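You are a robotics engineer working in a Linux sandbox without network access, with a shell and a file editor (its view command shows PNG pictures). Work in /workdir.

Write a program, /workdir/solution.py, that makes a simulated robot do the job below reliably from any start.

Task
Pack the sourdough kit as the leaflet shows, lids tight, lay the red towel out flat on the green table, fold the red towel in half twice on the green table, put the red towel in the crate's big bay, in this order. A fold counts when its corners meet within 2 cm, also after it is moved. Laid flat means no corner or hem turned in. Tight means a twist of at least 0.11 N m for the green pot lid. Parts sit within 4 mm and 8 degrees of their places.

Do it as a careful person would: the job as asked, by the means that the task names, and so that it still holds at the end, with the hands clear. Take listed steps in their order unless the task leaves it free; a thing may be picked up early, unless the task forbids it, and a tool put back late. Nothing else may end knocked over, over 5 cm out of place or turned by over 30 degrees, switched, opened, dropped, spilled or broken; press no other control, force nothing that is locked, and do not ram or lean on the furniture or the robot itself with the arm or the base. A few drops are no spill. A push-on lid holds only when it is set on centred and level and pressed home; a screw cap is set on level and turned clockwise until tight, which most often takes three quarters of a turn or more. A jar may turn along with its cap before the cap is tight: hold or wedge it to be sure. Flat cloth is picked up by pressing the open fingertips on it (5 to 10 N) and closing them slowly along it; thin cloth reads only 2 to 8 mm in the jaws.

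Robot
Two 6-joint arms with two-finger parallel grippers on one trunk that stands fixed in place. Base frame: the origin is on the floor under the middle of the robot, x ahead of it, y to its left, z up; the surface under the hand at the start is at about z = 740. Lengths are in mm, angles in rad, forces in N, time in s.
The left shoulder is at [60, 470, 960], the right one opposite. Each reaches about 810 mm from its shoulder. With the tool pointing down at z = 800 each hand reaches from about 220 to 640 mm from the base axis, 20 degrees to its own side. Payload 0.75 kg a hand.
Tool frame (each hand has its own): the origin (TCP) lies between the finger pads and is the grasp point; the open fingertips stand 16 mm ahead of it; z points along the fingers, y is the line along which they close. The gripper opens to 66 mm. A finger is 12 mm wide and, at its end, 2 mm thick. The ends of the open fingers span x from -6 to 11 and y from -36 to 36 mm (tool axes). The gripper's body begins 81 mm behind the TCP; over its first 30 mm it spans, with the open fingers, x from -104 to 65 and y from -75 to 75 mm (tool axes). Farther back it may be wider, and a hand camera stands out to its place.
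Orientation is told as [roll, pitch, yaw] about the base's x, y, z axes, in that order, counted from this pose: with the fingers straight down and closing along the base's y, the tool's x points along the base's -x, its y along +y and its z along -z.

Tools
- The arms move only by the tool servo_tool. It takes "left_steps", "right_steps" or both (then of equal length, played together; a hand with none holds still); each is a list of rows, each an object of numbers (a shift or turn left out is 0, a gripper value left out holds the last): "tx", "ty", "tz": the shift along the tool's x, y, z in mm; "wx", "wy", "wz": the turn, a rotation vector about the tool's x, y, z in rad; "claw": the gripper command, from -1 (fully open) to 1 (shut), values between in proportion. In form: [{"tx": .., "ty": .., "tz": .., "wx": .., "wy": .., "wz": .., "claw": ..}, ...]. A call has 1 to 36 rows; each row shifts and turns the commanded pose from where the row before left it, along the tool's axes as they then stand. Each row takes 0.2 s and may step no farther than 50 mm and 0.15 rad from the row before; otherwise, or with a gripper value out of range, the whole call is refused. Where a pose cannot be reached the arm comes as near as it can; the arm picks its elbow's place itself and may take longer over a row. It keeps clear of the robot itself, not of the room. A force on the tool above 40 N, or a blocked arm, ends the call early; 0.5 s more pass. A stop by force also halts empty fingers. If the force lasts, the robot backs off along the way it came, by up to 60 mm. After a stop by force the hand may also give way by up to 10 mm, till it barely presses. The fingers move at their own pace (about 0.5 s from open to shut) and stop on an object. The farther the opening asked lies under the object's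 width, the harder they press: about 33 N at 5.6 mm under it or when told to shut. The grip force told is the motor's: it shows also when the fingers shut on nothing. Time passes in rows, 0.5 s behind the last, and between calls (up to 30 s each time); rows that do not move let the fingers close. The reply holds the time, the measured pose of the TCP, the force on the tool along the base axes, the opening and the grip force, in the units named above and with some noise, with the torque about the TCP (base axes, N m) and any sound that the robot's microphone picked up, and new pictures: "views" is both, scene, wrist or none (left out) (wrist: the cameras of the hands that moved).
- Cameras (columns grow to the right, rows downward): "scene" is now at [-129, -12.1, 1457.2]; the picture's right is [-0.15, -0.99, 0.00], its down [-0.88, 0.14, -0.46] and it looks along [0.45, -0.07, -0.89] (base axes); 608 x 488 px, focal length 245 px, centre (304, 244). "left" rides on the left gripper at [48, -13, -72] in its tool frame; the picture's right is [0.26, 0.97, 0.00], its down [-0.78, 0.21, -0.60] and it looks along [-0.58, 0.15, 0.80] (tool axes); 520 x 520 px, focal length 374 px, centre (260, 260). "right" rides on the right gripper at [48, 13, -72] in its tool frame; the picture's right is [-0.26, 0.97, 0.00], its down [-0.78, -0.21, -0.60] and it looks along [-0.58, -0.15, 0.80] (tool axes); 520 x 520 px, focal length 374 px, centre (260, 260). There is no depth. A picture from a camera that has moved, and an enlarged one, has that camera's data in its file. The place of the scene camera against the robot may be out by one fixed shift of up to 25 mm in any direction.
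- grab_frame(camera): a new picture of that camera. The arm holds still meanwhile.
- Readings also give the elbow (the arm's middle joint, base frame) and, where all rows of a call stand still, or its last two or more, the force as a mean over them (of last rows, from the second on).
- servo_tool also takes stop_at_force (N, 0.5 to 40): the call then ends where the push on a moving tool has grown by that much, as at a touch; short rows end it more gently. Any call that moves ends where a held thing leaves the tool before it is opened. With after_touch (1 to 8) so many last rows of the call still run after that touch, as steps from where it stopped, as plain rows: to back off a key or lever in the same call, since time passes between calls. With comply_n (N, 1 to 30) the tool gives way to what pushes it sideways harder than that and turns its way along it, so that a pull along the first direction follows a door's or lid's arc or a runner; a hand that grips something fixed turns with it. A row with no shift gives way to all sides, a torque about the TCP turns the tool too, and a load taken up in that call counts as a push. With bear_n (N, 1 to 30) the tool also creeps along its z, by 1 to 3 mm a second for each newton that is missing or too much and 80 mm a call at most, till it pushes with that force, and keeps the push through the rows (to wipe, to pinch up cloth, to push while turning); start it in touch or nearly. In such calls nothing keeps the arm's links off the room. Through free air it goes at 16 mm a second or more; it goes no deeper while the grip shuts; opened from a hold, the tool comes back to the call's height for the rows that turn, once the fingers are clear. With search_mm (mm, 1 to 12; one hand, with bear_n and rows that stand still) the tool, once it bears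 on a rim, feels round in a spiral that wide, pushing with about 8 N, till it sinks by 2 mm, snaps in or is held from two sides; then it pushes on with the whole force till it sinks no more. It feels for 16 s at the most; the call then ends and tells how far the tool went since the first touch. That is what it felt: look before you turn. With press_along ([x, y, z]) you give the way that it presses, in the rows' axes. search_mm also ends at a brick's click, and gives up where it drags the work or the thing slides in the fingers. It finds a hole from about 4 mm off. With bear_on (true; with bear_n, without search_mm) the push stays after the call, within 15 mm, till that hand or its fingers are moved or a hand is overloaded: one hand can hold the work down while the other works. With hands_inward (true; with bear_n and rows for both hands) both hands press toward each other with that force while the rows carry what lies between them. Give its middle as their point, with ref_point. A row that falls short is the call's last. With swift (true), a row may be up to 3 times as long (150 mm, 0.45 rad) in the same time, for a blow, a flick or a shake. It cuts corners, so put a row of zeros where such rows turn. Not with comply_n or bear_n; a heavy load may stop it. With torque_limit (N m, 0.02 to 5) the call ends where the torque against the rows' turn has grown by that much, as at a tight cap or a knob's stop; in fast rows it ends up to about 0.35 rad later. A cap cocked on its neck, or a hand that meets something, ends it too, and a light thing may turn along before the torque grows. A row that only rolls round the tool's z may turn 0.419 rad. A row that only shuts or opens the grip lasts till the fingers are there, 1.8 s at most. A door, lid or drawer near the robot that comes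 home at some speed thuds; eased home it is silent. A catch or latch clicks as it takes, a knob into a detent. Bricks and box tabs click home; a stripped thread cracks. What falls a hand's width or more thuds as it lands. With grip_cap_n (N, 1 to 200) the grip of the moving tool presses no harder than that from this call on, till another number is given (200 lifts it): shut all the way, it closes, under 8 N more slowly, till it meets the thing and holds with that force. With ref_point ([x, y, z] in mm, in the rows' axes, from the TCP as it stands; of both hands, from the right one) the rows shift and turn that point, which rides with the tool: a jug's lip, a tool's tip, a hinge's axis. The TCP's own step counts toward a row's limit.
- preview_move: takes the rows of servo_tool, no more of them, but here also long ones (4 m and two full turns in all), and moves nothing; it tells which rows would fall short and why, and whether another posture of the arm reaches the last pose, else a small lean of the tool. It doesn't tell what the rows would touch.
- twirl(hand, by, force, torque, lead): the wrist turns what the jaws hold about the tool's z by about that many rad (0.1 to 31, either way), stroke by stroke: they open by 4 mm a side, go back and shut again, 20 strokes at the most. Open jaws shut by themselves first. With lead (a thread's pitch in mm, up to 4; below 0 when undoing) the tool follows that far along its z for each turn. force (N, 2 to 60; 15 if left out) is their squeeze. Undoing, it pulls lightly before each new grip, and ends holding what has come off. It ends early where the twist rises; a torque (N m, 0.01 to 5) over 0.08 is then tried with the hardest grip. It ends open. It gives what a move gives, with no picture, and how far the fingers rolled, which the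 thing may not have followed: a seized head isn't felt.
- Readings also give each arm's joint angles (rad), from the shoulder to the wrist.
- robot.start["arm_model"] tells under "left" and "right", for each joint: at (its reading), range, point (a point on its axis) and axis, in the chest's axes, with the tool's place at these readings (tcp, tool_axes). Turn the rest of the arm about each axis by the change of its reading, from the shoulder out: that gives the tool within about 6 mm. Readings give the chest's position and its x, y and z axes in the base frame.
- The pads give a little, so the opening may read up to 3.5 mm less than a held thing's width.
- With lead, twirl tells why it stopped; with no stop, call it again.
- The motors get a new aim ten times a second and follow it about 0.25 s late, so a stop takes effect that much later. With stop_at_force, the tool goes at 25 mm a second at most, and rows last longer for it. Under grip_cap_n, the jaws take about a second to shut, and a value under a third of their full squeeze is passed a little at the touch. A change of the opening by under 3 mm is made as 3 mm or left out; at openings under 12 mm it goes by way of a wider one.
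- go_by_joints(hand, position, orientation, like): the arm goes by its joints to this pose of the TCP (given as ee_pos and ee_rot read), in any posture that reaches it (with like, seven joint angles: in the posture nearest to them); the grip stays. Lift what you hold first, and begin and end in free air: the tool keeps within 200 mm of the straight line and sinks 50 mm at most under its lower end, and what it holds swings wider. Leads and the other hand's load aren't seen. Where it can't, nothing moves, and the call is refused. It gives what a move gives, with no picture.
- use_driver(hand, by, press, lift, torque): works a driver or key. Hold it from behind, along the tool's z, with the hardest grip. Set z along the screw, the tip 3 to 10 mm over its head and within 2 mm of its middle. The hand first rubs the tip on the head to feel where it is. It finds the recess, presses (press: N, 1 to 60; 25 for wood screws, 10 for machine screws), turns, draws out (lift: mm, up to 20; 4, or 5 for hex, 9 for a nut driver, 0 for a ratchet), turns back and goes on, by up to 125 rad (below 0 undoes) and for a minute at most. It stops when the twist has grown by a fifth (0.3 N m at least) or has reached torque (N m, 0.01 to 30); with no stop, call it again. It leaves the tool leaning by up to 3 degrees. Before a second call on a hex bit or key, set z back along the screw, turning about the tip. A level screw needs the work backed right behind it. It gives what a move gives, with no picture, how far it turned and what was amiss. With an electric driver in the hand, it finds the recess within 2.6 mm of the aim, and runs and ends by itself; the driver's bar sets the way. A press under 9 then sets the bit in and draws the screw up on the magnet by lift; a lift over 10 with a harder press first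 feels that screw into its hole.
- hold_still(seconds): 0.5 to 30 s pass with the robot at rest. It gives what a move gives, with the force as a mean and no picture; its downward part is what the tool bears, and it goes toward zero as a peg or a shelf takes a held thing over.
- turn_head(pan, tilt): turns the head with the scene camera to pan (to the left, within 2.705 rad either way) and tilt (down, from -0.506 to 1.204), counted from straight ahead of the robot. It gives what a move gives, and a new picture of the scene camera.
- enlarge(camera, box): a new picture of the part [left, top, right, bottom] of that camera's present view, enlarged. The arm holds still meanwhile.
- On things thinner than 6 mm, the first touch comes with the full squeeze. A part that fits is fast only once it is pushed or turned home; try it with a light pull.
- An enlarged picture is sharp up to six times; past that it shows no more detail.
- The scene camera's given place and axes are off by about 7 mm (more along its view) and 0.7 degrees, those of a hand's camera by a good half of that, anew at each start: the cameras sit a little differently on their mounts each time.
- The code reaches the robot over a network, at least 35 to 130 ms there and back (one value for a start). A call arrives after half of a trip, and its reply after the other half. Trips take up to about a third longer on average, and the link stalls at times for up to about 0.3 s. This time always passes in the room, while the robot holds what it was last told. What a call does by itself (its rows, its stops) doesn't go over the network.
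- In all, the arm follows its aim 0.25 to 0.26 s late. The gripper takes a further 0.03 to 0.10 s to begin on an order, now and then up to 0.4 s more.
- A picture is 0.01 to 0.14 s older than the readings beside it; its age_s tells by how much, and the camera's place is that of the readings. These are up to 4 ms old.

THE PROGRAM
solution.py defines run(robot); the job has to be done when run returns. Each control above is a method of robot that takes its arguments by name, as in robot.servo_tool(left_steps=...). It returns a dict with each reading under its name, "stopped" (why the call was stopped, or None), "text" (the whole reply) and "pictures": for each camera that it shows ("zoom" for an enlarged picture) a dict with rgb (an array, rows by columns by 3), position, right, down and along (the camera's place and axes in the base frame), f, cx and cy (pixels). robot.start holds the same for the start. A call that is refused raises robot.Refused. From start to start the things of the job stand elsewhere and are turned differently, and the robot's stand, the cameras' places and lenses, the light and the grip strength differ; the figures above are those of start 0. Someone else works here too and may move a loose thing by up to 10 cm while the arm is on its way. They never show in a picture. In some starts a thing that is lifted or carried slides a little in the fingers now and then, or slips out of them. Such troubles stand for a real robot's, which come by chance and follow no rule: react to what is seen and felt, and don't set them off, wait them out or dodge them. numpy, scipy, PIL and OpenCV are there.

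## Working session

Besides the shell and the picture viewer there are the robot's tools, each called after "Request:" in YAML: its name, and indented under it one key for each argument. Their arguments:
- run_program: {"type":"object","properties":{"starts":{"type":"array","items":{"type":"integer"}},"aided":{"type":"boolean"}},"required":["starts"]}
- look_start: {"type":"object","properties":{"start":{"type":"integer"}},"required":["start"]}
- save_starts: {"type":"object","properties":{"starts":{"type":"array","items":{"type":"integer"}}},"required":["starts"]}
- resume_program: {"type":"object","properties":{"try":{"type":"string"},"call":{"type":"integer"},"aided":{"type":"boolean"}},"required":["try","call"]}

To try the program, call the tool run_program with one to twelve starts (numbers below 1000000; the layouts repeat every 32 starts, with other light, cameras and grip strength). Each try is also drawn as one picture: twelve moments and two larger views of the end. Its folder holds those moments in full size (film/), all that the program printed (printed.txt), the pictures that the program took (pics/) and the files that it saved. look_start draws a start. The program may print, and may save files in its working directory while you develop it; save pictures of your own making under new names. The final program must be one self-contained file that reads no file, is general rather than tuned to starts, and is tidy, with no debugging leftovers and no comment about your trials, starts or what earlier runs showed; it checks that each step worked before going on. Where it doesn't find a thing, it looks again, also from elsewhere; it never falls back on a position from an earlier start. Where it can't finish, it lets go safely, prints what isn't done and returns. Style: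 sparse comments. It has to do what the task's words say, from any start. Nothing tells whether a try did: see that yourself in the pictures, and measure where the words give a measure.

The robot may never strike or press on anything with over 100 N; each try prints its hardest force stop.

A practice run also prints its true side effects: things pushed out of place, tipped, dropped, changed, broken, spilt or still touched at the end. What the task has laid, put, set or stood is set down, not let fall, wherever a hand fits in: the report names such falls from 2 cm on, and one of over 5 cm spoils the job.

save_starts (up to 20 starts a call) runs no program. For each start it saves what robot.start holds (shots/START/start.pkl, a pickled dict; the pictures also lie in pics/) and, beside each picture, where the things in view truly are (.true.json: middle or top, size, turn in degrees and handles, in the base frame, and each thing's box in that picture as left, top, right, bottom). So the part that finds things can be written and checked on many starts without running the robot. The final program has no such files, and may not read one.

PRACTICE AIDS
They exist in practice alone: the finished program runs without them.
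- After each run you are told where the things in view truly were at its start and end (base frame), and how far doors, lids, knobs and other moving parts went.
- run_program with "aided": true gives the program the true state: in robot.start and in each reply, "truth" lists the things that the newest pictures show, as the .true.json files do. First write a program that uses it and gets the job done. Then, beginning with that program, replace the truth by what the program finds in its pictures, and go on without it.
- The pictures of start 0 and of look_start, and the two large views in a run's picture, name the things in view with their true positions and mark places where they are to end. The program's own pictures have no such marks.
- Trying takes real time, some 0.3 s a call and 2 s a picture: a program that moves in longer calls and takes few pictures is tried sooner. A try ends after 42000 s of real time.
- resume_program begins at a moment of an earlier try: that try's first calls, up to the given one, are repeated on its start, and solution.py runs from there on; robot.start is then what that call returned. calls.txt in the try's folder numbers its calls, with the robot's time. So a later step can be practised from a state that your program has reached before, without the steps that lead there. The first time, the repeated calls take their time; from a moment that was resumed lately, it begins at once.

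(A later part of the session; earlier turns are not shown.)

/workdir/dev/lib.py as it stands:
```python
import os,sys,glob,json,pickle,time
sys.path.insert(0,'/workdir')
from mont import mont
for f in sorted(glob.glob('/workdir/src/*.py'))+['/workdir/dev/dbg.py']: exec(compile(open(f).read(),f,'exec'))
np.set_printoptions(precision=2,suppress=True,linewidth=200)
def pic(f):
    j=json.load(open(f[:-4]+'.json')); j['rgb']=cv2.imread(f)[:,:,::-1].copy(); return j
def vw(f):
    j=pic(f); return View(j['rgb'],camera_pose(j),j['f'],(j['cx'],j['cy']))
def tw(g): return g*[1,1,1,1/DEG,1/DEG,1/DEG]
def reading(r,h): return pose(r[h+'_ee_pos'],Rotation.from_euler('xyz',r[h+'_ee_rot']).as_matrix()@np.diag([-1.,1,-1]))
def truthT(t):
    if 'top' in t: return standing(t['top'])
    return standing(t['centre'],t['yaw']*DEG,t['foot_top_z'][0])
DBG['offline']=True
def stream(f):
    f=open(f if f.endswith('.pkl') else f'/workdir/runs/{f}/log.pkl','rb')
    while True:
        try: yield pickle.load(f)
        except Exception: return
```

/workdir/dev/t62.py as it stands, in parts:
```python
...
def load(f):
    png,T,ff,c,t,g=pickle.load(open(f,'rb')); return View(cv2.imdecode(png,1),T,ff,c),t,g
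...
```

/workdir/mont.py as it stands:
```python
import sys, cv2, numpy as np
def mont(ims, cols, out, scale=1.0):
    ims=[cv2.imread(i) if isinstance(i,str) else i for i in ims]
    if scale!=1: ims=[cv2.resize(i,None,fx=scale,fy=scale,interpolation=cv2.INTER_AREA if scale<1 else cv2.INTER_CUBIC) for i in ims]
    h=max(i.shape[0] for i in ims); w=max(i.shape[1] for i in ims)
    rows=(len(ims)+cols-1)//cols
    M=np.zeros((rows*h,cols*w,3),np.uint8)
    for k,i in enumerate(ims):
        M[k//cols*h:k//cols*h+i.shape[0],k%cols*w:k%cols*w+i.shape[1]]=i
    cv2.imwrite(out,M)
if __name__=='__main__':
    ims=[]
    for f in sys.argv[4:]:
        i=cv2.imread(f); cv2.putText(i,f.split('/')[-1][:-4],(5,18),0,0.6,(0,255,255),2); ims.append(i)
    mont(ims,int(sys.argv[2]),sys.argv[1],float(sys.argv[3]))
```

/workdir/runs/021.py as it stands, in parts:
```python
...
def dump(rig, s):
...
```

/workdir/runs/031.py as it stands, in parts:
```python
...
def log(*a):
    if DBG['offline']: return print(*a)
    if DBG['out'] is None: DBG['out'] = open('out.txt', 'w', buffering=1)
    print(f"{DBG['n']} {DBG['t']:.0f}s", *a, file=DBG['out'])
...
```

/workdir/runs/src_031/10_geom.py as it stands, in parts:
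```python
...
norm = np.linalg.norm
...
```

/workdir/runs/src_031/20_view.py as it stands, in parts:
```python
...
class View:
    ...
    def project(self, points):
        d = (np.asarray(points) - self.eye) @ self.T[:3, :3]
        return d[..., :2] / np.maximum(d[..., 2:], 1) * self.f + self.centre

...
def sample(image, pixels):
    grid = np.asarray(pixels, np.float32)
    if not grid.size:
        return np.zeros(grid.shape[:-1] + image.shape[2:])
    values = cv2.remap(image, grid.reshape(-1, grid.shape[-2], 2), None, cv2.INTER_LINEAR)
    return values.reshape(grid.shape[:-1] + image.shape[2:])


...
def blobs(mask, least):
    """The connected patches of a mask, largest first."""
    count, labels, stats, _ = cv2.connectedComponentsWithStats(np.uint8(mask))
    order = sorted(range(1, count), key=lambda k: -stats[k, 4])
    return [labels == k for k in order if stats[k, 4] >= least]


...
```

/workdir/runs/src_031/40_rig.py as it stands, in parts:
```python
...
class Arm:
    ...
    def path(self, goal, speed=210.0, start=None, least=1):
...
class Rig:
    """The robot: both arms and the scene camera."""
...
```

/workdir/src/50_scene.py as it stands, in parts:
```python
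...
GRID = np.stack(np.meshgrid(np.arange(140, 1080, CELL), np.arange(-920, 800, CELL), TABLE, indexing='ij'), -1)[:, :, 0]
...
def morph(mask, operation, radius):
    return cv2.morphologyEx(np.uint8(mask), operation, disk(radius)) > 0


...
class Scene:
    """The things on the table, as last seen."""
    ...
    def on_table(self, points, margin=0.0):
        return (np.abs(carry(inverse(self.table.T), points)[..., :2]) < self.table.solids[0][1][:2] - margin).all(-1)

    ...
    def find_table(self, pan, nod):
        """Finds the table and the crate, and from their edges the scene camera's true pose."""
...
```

```bash
cd /workdir/dev && export OMP_NUM_THREADS=1; cat replay.py | cut -c1-240; cat > t67.py <<'E'
from lib import *
d='../runs/031_start49'; L=list(stream('031_start49')); print(len(L),[l[0][:4] for l in L][:20])
class R:
    class Refused(Exception): pass
    start=pickle.load(open(d+'/start.pkl','rb')); n=0
    def __getattr__(s,name):
        def f(**k):
            r=dict(L[s.n][2]); s.n+=1; r['pictures']={os.path.basename(p)[4:-4]:pic(p) for p in glob.glob(d+'/pics/%03d_*.png'%(s.n+1))}; return r
        return f
rig=Rig(R()); s=Scene(rig); old=s.find_crate; V=[]
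def fc(view):
    V.append(view); return old(view)
s.find_crate=fc
try: s.find_table(0,.85)
except Trouble as e: print(e)
view=V[0]; pickle.dump((np.uint8(view.rgb+.5),view.T,view.f,view.centre+.5,s.table.T),open('v49.pkl','wb'))
warm = (np.abs(view.chroma - np.float32([.28, -.42])) < (.21, .32)).all(2).astype(np.float32)
plan = (sample(warm, view.project(GRID + 18 * Z)) > 0.5) & s.on_table(GRID)
print([b.sum() for b in blobs(morph(ndimage.binary_fill_holes(plan), cv2.MORPH_OPEN, 4), 200)])
I=np.uint8(view.rgb[...,::-1]); cv2.imwrite('../v/a.png',cv2.resize(np.vstack([I,np.uint8(I*warm[...,None])]),None,fx=.55,fy=.55))
E
python3 t67.py
```

```text
import sys,json,pickle,glob,cv2,numpy as np,os
def stream(f):
    f=open(f,'rb')
    while True:
        try: yield pickle.load(f)
        except Exception: return
class End(BaseException): pass
class Replay:
    class Refused(Exception): pass
    def __init__(s,d,start):
        s.d=d; s.log=stream(d+'/log.pkl'); s.n=0; s.pics=[f for f in sorted(glob.glob(d+'/pics/*.png'),key=lambda f:int(os.path.basename(f).split('_')[0])) if '/000_' not in f]
        p=d+'/start.pkl'
        s.start=pickle.load(open(p if os.path.exists(p) else f'/workdir/shots/{start}/start.pkl','rb'))
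    def __getattr__(s,name):
        def call(**k):
            try: nm,kk,r,_=next(s.log)
            except StopIteration: raise End
            s.n+=1
            if nm!=name: print('diverged at',s.n,nm,name); raise End
            r['pictures']={}
            for f in [s.pics.pop(0)] if name in ('grab_frame','enlarge','turn_head') else []:
                j=json.load(open(f[:-4]+'.json')); j['rgb']=cv2.imread(f)[:,:,::-1].copy()
                s.last=f; r['pictures'][f[:-4].split('_')[-1]]=j
            return r
        return call
def replay(run,start,hook,quiet=True,source=None):
    G={'__name__':'sol'}
    src=source or f'/workdir/runs/{run}.py'
    exec(compile(open(src).read(),src,'exec'),G)
    G['DBG']['offline']=True
    if quiet: G['log']=lambda *a:None
    hook(G)
    try: G['run'](Replay(f'/workdir/runs/{run}_start{start}',start))
    except End: pass
    return G
28 ['serv', 'turn', 'hold', 'grab', 'enla', 'enla', 'enla', 'enla', 'enla', 'enla', 'turn', 'hold', 'grab', 'enla', 'enla', 'enla', 'enla', 'enla', 'enla', 'turn']
the crate is not in view
[np.int64(3666), np.int64(509), np.int64(469)]
```

View /workdir/v/a.png

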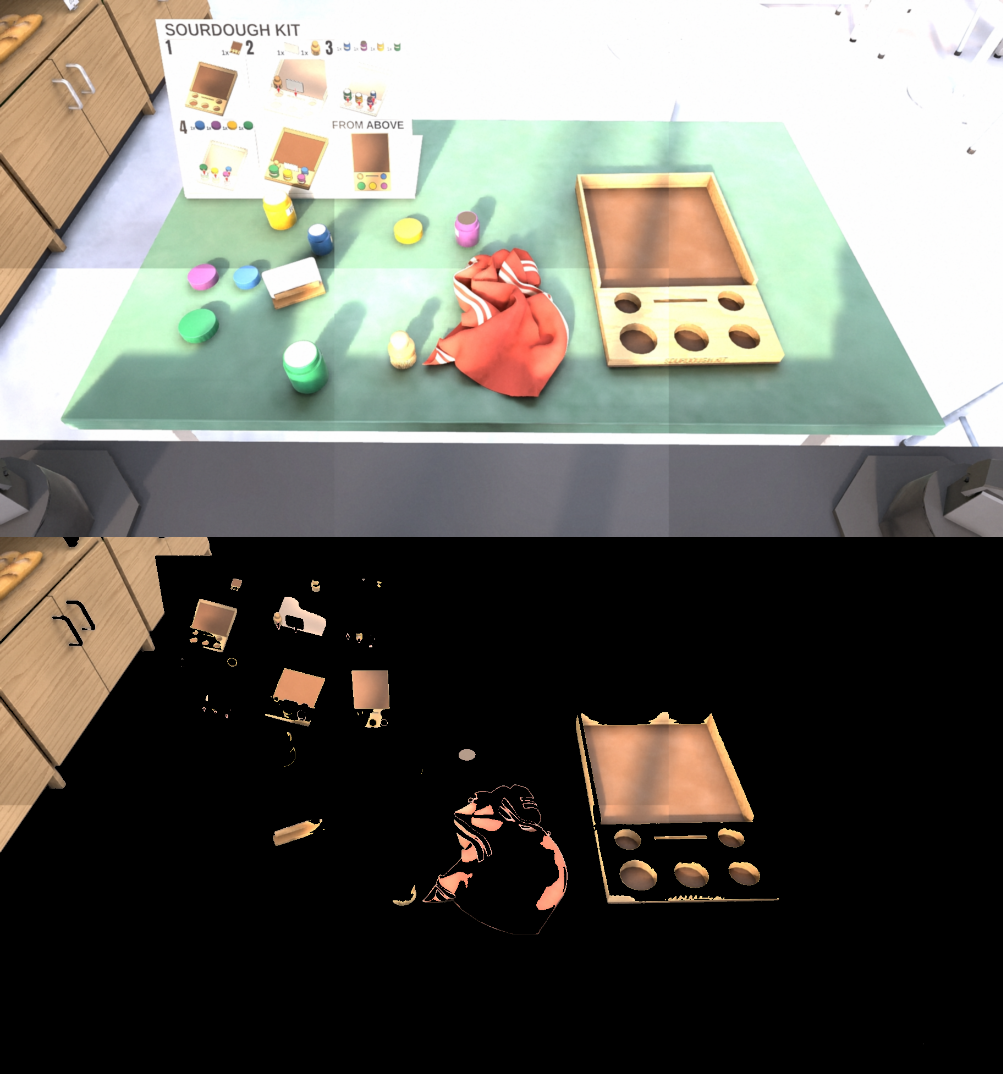

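```bash
cd /workdir; sed -n '1,/^def blobs/p' src/20_view.py; ls shots | sort -n | tr '\n' ' '
```

```text
# ---------------------------------------------------------------- pictures

# Each tint is a stretch in the plane of log(R/G) and log(B/G), with a tolerance.
TINTS = {
    'table': ((-.22, -.13), (-.29, -.19), .10),
    'green': ((-.60, -.28), (-1.2, -.48), .19),
    'yellow': ((.08, -.72), (.32, -1.9), .20),
    'blue': ((-.41, .21), (-.7, .5), .22),
    'purple': ((.19, .19), (.65, .65), .16),
    'red': ((.66, -.13), (1.7, -.3), .24),
    'wood': ((.12, -.24), (.30, -.60), .11),
    'grey': ((.01, -.07), (-.01, .06), .10),
}


class View:
    """A picture and the pose T of its camera."""

    def __init__(self, rgb, T, f, centre):
        self.T, self.f, self.centre = T, f, np.asarray(centre) - 0.5
        self.rgb = cv2.GaussianBlur(np.asarray(rgb, np.float32), (0, 0), 0.8)
        self.size = np.array(self.rgb.shape[1::-1])
        self.clear = np.ones(self.rgb.shape[:2], np.float32)
        logs = np.log(self.rgb + 6)
        self.chroma = logs[..., ::2] - logs[..., 1:2]
        usual = np.float32([-.255, -.155])
        table = norm(self.chroma[::4, ::4] - usual, axis=2) < .16
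        self.maps, self.light = {}, 150.0
        if table.sum() > 200:
            self.chroma -= np.median(self.chroma[::4, ::4][table], 0) - usual
            self.light = np.median(self.rgb[::4, ::4, 1][table])

    @property
    def eye(self):
        return self.T[:3, 3]

    def tint(self, name):
        if name not in self.maps:
            if name == 'white':
                self.maps[name] = self.tint('grey') * np.clip(5 * self.rgb[..., 1] / self.light - 2.2, 0, 1)
            else:
                a, b, tolerance = map(np.float32, TINTS[name])
                along = np.clip((self.chroma - a) @ (b - a) / ((b - a) @ (b - a)), 0, 1)
                off = norm(self.chroma - a - along[..., None] * (b - a), axis=2)
                self.maps[name] = np.clip(2 - 1.5 * off / tolerance, 0, 1)
        return self.maps[name]

    def project(self, points):
        d = (np.asarray(points) - self.eye) @ self.T[:3, :3]
        return d[..., :2] / np.maximum(d[..., 2:], 1) * self.f + self.centre

    def onto(self, pixels, z):
        d = (np.asarray(pixels) - self.centre) / self.f @ self.T[:3, :2].T + self.T[:3, 2]
        return self.eye + d * (z - self.eye[2]) / d[..., 2:]

    def sees(self, points):
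        return sample(self.clear, self.project(points)) > 0.99


def sample(image, pixels):
    grid = np.asarray(pixels, np.float32)
    if not grid.size:
        return np.zeros(grid.shape[:-1] + image.shape[2:])
    values = cv2.remap(image, grid.reshape(-1, grid.shape[-2], 2), None, cv2.INTER_LINEAR)
    return values.reshape(grid.shape[:-1] + image.shape[2:])


def camera_pose(picture):
    axes = np.array([picture['right'], picture['down'], picture['along']], float).T
    return pose(picture['position'], Rotation.from_matrix(axes).as_matrix())


def blobs(mask, least):
0 1 2 3 4 5 6 7 8 9 10 11 12 13 14 15 16 17 18 19 20 21 22 23 24 25 26 27 28 29 30 31 
```

```bash
cd /workdir/dev && export OMP_NUM_THREADS=1; cat > t68.py <<'E'
from lib import *
R=[]
for d in glob.glob('../shots/*')+glob.glob('../runs/031_start*'):
    r=[]
    for c in('scene','left','right'):
        f=glob.glob(d+'/pics/000_%s.png'%c)
        I=cv2.imread(f[0])[...,::-1].astype(np.float32); l=np.log(I+6); ch=l[...,::2]-l[...,1:2]; m=norm(ch-np.float32([-.255,-.155]),axis=2)<.16
        r+=[int(np.median(I[...,1][m])) if m.any() else 0]
    R.append((*r,d.split('/')[-1].replace('031_start','')))
print(sorted(R,reverse=True))
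E
python3 t68.py
```

```text
[(185, 91, 113, '49'), (138, 169, 173, '55'), (137, 120, 94, '26'), (134, 123, 125, '34'), (133, 134, 124, '10'), (132, 125, 125, '27'), (128, 171, 146, '13'), (128, 114, 152, '23'), (127, 145, 152, '1'), (125, 122, 141, '6'), (123, 126, 119, '20'), (123, 115, 129, '21'), (122, 137, 120, '39'), (121, 137, 136, '50'), (121, 111, 138, '53'), (120, 132, 150, '44'), (119, 142, 141, '9'), (119, 92, 129, '18'), (118, 110, 121, '61'), (118, 107, 131, '19'), (117, 127, 135, '7'), (114, 129, 119, '12'), (114, 101, 142, '0'), (114, 82, 97, '17'), (113, 96, 127, '24'), (113, 77, 116, '11'), (112, 92, 82, '38'), (111, 105, 106, '16'), (111, 83, 103, '31'), (110, 122, 109, '35'), (109, 134, 131, '28'), (106, 80, 113, '8'), (106, 4, 104, '15'), (105, 120, 141, '48'), (105, 119, 103, '22'), (102, 64, 120, '2'), (101, 123, 117, '25'), (91, 78, 111, '14'), (89, 77, 135, '5'), (88, 146, 81, '30'), (88, 75, 107, '41'), (88, 52, 91, '3'), (86, 77, 132, '29'), (81, 71, 77, '4')]
```

```bash
cd /workdir && ls && wc -l src/*.py && cat dev/x2_028.py && cat dev/ident.py && cat dev/x11.py && cat src/90_run.py
```

```text
both.sh
build.py
camerr.py
ck.py
dev
ed.py
lay.py
mont.py
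pick.py
pick2.py
pics
pics.sh
runs
seg.sh
shots
solution.py
src
start0
strip.py
sv
v
    95 src/10_geom.py
   397 src/20_view.py
    40 src/30_kin.py
   271 src/40_rig.py
   340 src/50_scene.py
    88 src/55_plan.py
   533 src/60_kit.py
   125 src/70_towel.py
   553 src/75_fold.py
    56 src/90_run.py
  2498 total
DROPS = {0: {'brush': ('free', 50, ''), 'green pot': ('bay', 0, 'right'), 'yellow lid': ('table', 0, '')},
         5: {'scraper': ('free', 0, ''), 'purple pot': ('free', 50, '')},
         13: {'yellow pot': ('towel', 0, ''), 'blue pot': ('deck', 0, 'right')},
         20: {'brush': ('bay', 50, 'right'), 'green pot': ('free', 50, '')}}
def run(robot):
    rig = Rig(robot); s = Scene(rig); p, f = Packer(rig, s), Folder(rig, s)
    n = identify(robot.start); DBG.update(cap=125 * 60, drops=DROPS.get(n, {}), gape=50.0 if n in (10, 24, 14, 5, 13) else 66.0); log('START', n, DBG['gape'])
    try:
        s.survey(); gauge(s); s.calibrate()
        if n in (1, 10, 19, 24, 25, 14): s.parts, s.pots, s.lids, p.set_rest_aside = [], [], [], lambda: None
        else:
            if not attempt(p.pack): attempt(p.let_go); s.parts = list(s.packed)
            log('PACKED', [t.name for t in s.packed], 'real %.0f' % (_time.time() - DBG['t0'])); checkpoint(s, 'packed')
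        for k in range(3):
            log('TOWEL', attempt(lambda: put_towel_away(s, p, f)), 'real %.0f' % (_time.time() - DBG['t0']))
            if _time.time() - DBG['t0'] > DBG['cap'] - 1500: break
        attempt(p.put_rest_back)
    except Cap: log('CAP')
STARTS = {0: [276, 86, 1070, 399, -216, 1014, -129, -12, 1457, 2449], 1: [464, 369, 983, 349, -44, 1018, -120, 9, 1465, 2760], 2: [364, 205, 1012, 328, -131, 1007, -124, -3, 1461, 2277], 3: [286, 40, 1076, 364, -279, 1003, -117, -4, 1468, 2683], 4: [360, 211, 1012, 268, -109, 1061, -124, 2, 1461, 3103], 5: [352, 22, 950, 356, -361, 1075, -118, -12, 1467, 2854], 6: [362, 673, 1060, 366, -262, 1015, -97, 0, 1494, 2306], 7: [341, 88, 976, 431, -302, 1016, -126, -10, 1460, 2625], 8: [273, 98, 1052, 321, -148, 1007, -107, -12, 1480, 2462], 9: [345, 76, 986, 361, -208, 974, -99, -1, 1490, 2478], 10: [386, 229, 1038, 342, -86, 1009, -102, 14, 1486, 2717], 11: [463, 304, 974, 328, -130, 982, -105, 1, 1482, 2279], 12: [344, 79, 994, 315, -160, 1040, -124, 0, 1461, 3038], 13: [342, 87, 979, 352, -225, 1047, -102, 7, 1486, 2351], 14: [356, 218, 1011, 343, -79, 1014, -108, 1, 1478, 2718], 15: [395, 604, 939, 393, -444, 1049, -110, -17, 1477, 2284], 16: [437, 310, 1022, 345, -68, 994, -104, 6, 1484, 2966], 17: [354, 221, 1026, 278, -76, 1057, -121, -8, 1464, 2345], 18: [311, 169, 1058, 329, -129, 1042, -101, -6, 1488, 2460], 19: [396, 275, 1057, 346, -62, 990, -112, 8, 1474, 2687], 20: [341, 91, 1030, 348, -230, 1018, -126, -9, 1460, 2306], 21: [348, 62, 1017, 470, -360, 1015, -116, -14, 1470, 2711], 22: [286, 40, 1057, 402, -298, 1053, -122, -8, 1462, 3007], 23: [265, 118, 1081, 373, -186, 996, -123, -5, 1462, 2447], 24: [408, 221, 993, 347, -55, 1012, -129, 7, 1457, 2292], 25: [353, 223, 1067, 347, -55, 983, -110, 6, 1475,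 2681], 26: [418, 261, 979, 286, -23, 1074, -126, -2, 1459, 2288], 27: [347, 66, 1024, 404, -225, 997, -104, -16, 1485, 2374], 28: [328, 132, 1035, 270, -103, 1060, -101, -2, 1488, 2865], 29: [304, 740, 1062, 324, -140, 1045, -102, 4, 1486, 2436], 30: [328, 135, 1040, 332, -120, 1045, -110, -2, 1476, 3028], 31: [286, 44, 1074, 433, -404, 1079, -119, -13, 1466, 2389]}
def identify(s):
    v = list(s['left_ee_pos']) + list(s['right_ee_pos']) + list(s['pictures']['scene']['position']) + [10 * s['pictures']['scene']['f']]
    return min(STARTS, key=lambda i: norm(np.subtract(STARTS[i], v)))
class Cap(BaseException): pass
_record = record
def record(*a):
    _record(*a)
    if _time.time() - DBG['t0'] > DBG.get('cap', 1e9): raise Cap
import traceback as _tb
def attempt(step):
    try: step(); return True
    except Exception: log('EXCEPTION', _tb.format_exc())
_take = Packer.take
def take(self, arm, part, hold):
    ok = _take(self, arm, part, hold)
    where, lean, side = DBG.get('drops', {}).get(part.name, (None,) * 3)
    if ok and where and side in ('', arm.side):
        del DBG['drops'][part.name]; s = self.scene
        at = {'table': arm.tip * (1, 1, 0) + TABLE * Z, 'free': next(self.free_spots(Relief(s, part), 60), pose(arm.tip * (1, 1, 0) + TABLE * Z))[:3, 3], 'towel': GRID[s.towel > 0].mean(0) + 30 * Z, 'bay': carry(s.crate.T, 20 * Y), 'deck': carry(s.crate.T, [35, -125, 40])}[where]
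        T = reaching(arm, at + 95 * Z, downward(arm.radial(at)), min(180 - tilt(hold) / DEG + lean, 60))
        Relief(s, part).travel({arm: T})
        log('DROP', part.name, where, 'tilt %.0f' % (tilt(arm.tool @ arm.hold) / DEG))
        arm.grip(OPEN); arm.go(shifted(arm.tool, 30 * Z)); arm.grip(0); arm.check_load()
    return ok
Packer.take = take
def run(robot):
    _pickle.dump(robot.start, open('start.pkl', 'wb'))
    rig = Rig(robot); s = Scene(rig); p, f = Packer(rig, s), Folder(rig, s)
    DBG.update(cap=165 * 60); real = lambda: _time.time() - DBG['t0']
    try:
        s.survey(); gauge(s); s.calibrate()
        if not attempt(p.pack): attempt(p.let_go); s.parts = list(s.packed)
        log('PACKED', len(s.packed), 'real %.0f' % real()); checkpoint(s, 'packed')
        for k in range(3):
            log('TOWEL', attempt(lambda: put_towel_away(s, p, f)), 'real %.0f' % real())
            s.survey(); cloth('END')
            for part in s.parts: seated(p, part)
            if real() > DBG['cap'] - 3600: break
        attempt(p.let_go); attempt(p.put_rest_back)
    except Cap: log('CAP')
# ---------------------------------------------------------------- the job

PATIENCE = 1500.0  # seconds after which the towel is not begun again


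def put_towel_away(scene, packer, folder):
    """Begins again with laying the towel out whenever a later step comes out wrong."""
    with contextlib.suppress(Trouble):
        packer.set_rest_aside()
        folder.hands.level()
    deadline = scene.rig.reply['time_s'] + PATIENCE
    for tries_left in reversed(range(5)):
        try:
            folder.take_off_crate()
            packer.push_crate_aside()
            checkpoint(scene, 'aside')  #DBG
            folder.flatten(deadline)
            checkpoint(scene, 'flat')  #DBG
            folder.fold_lengthwise()
            checkpoint(scene, 'fold1')  #DBG
            scene.survey()
            packer.fetch_crate()
            checkpoint(scene, 'fetched')  #DBG
            folder.fold_across()
            checkpoint(scene, 'fold2')  #DBG
            scene.survey()
            return folder.stow()
        except Trouble:
            log('TOWEL TROUBLE', _sys.exc_info()[1])  #DBG
            folder.hands.let_go(scene.rig.arms)
            scene.survey()
            if not tries_left:
                raise


def run(robot):
    rig = Rig(robot)
    scene = Scene(rig)
    packer, folder = Packer(rig, scene), Folder(rig, scene)
    undone = 'the kit is not packed, and the towel is not folded and put away'
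    try:
        scene.survey()
        gauge(scene)  #DBG
        scene.calibrate()
        packer.pack()
        checkpoint(scene, 'packed')  #DBG
        undone = 'the towel is not folded and put away'
        put_towel_away(scene, packer, folder)
        print('Done: the kit is packed, and the folded towel lies in the bay.')
    except Trouble as trouble:
        print(f'Not done: {undone} ({trouble}).')
    try:
        packer.let_go()
        packer.put_rest_back()
    except Trouble as trouble:
        print(f'Not done: tidying up ({trouble}).')
```

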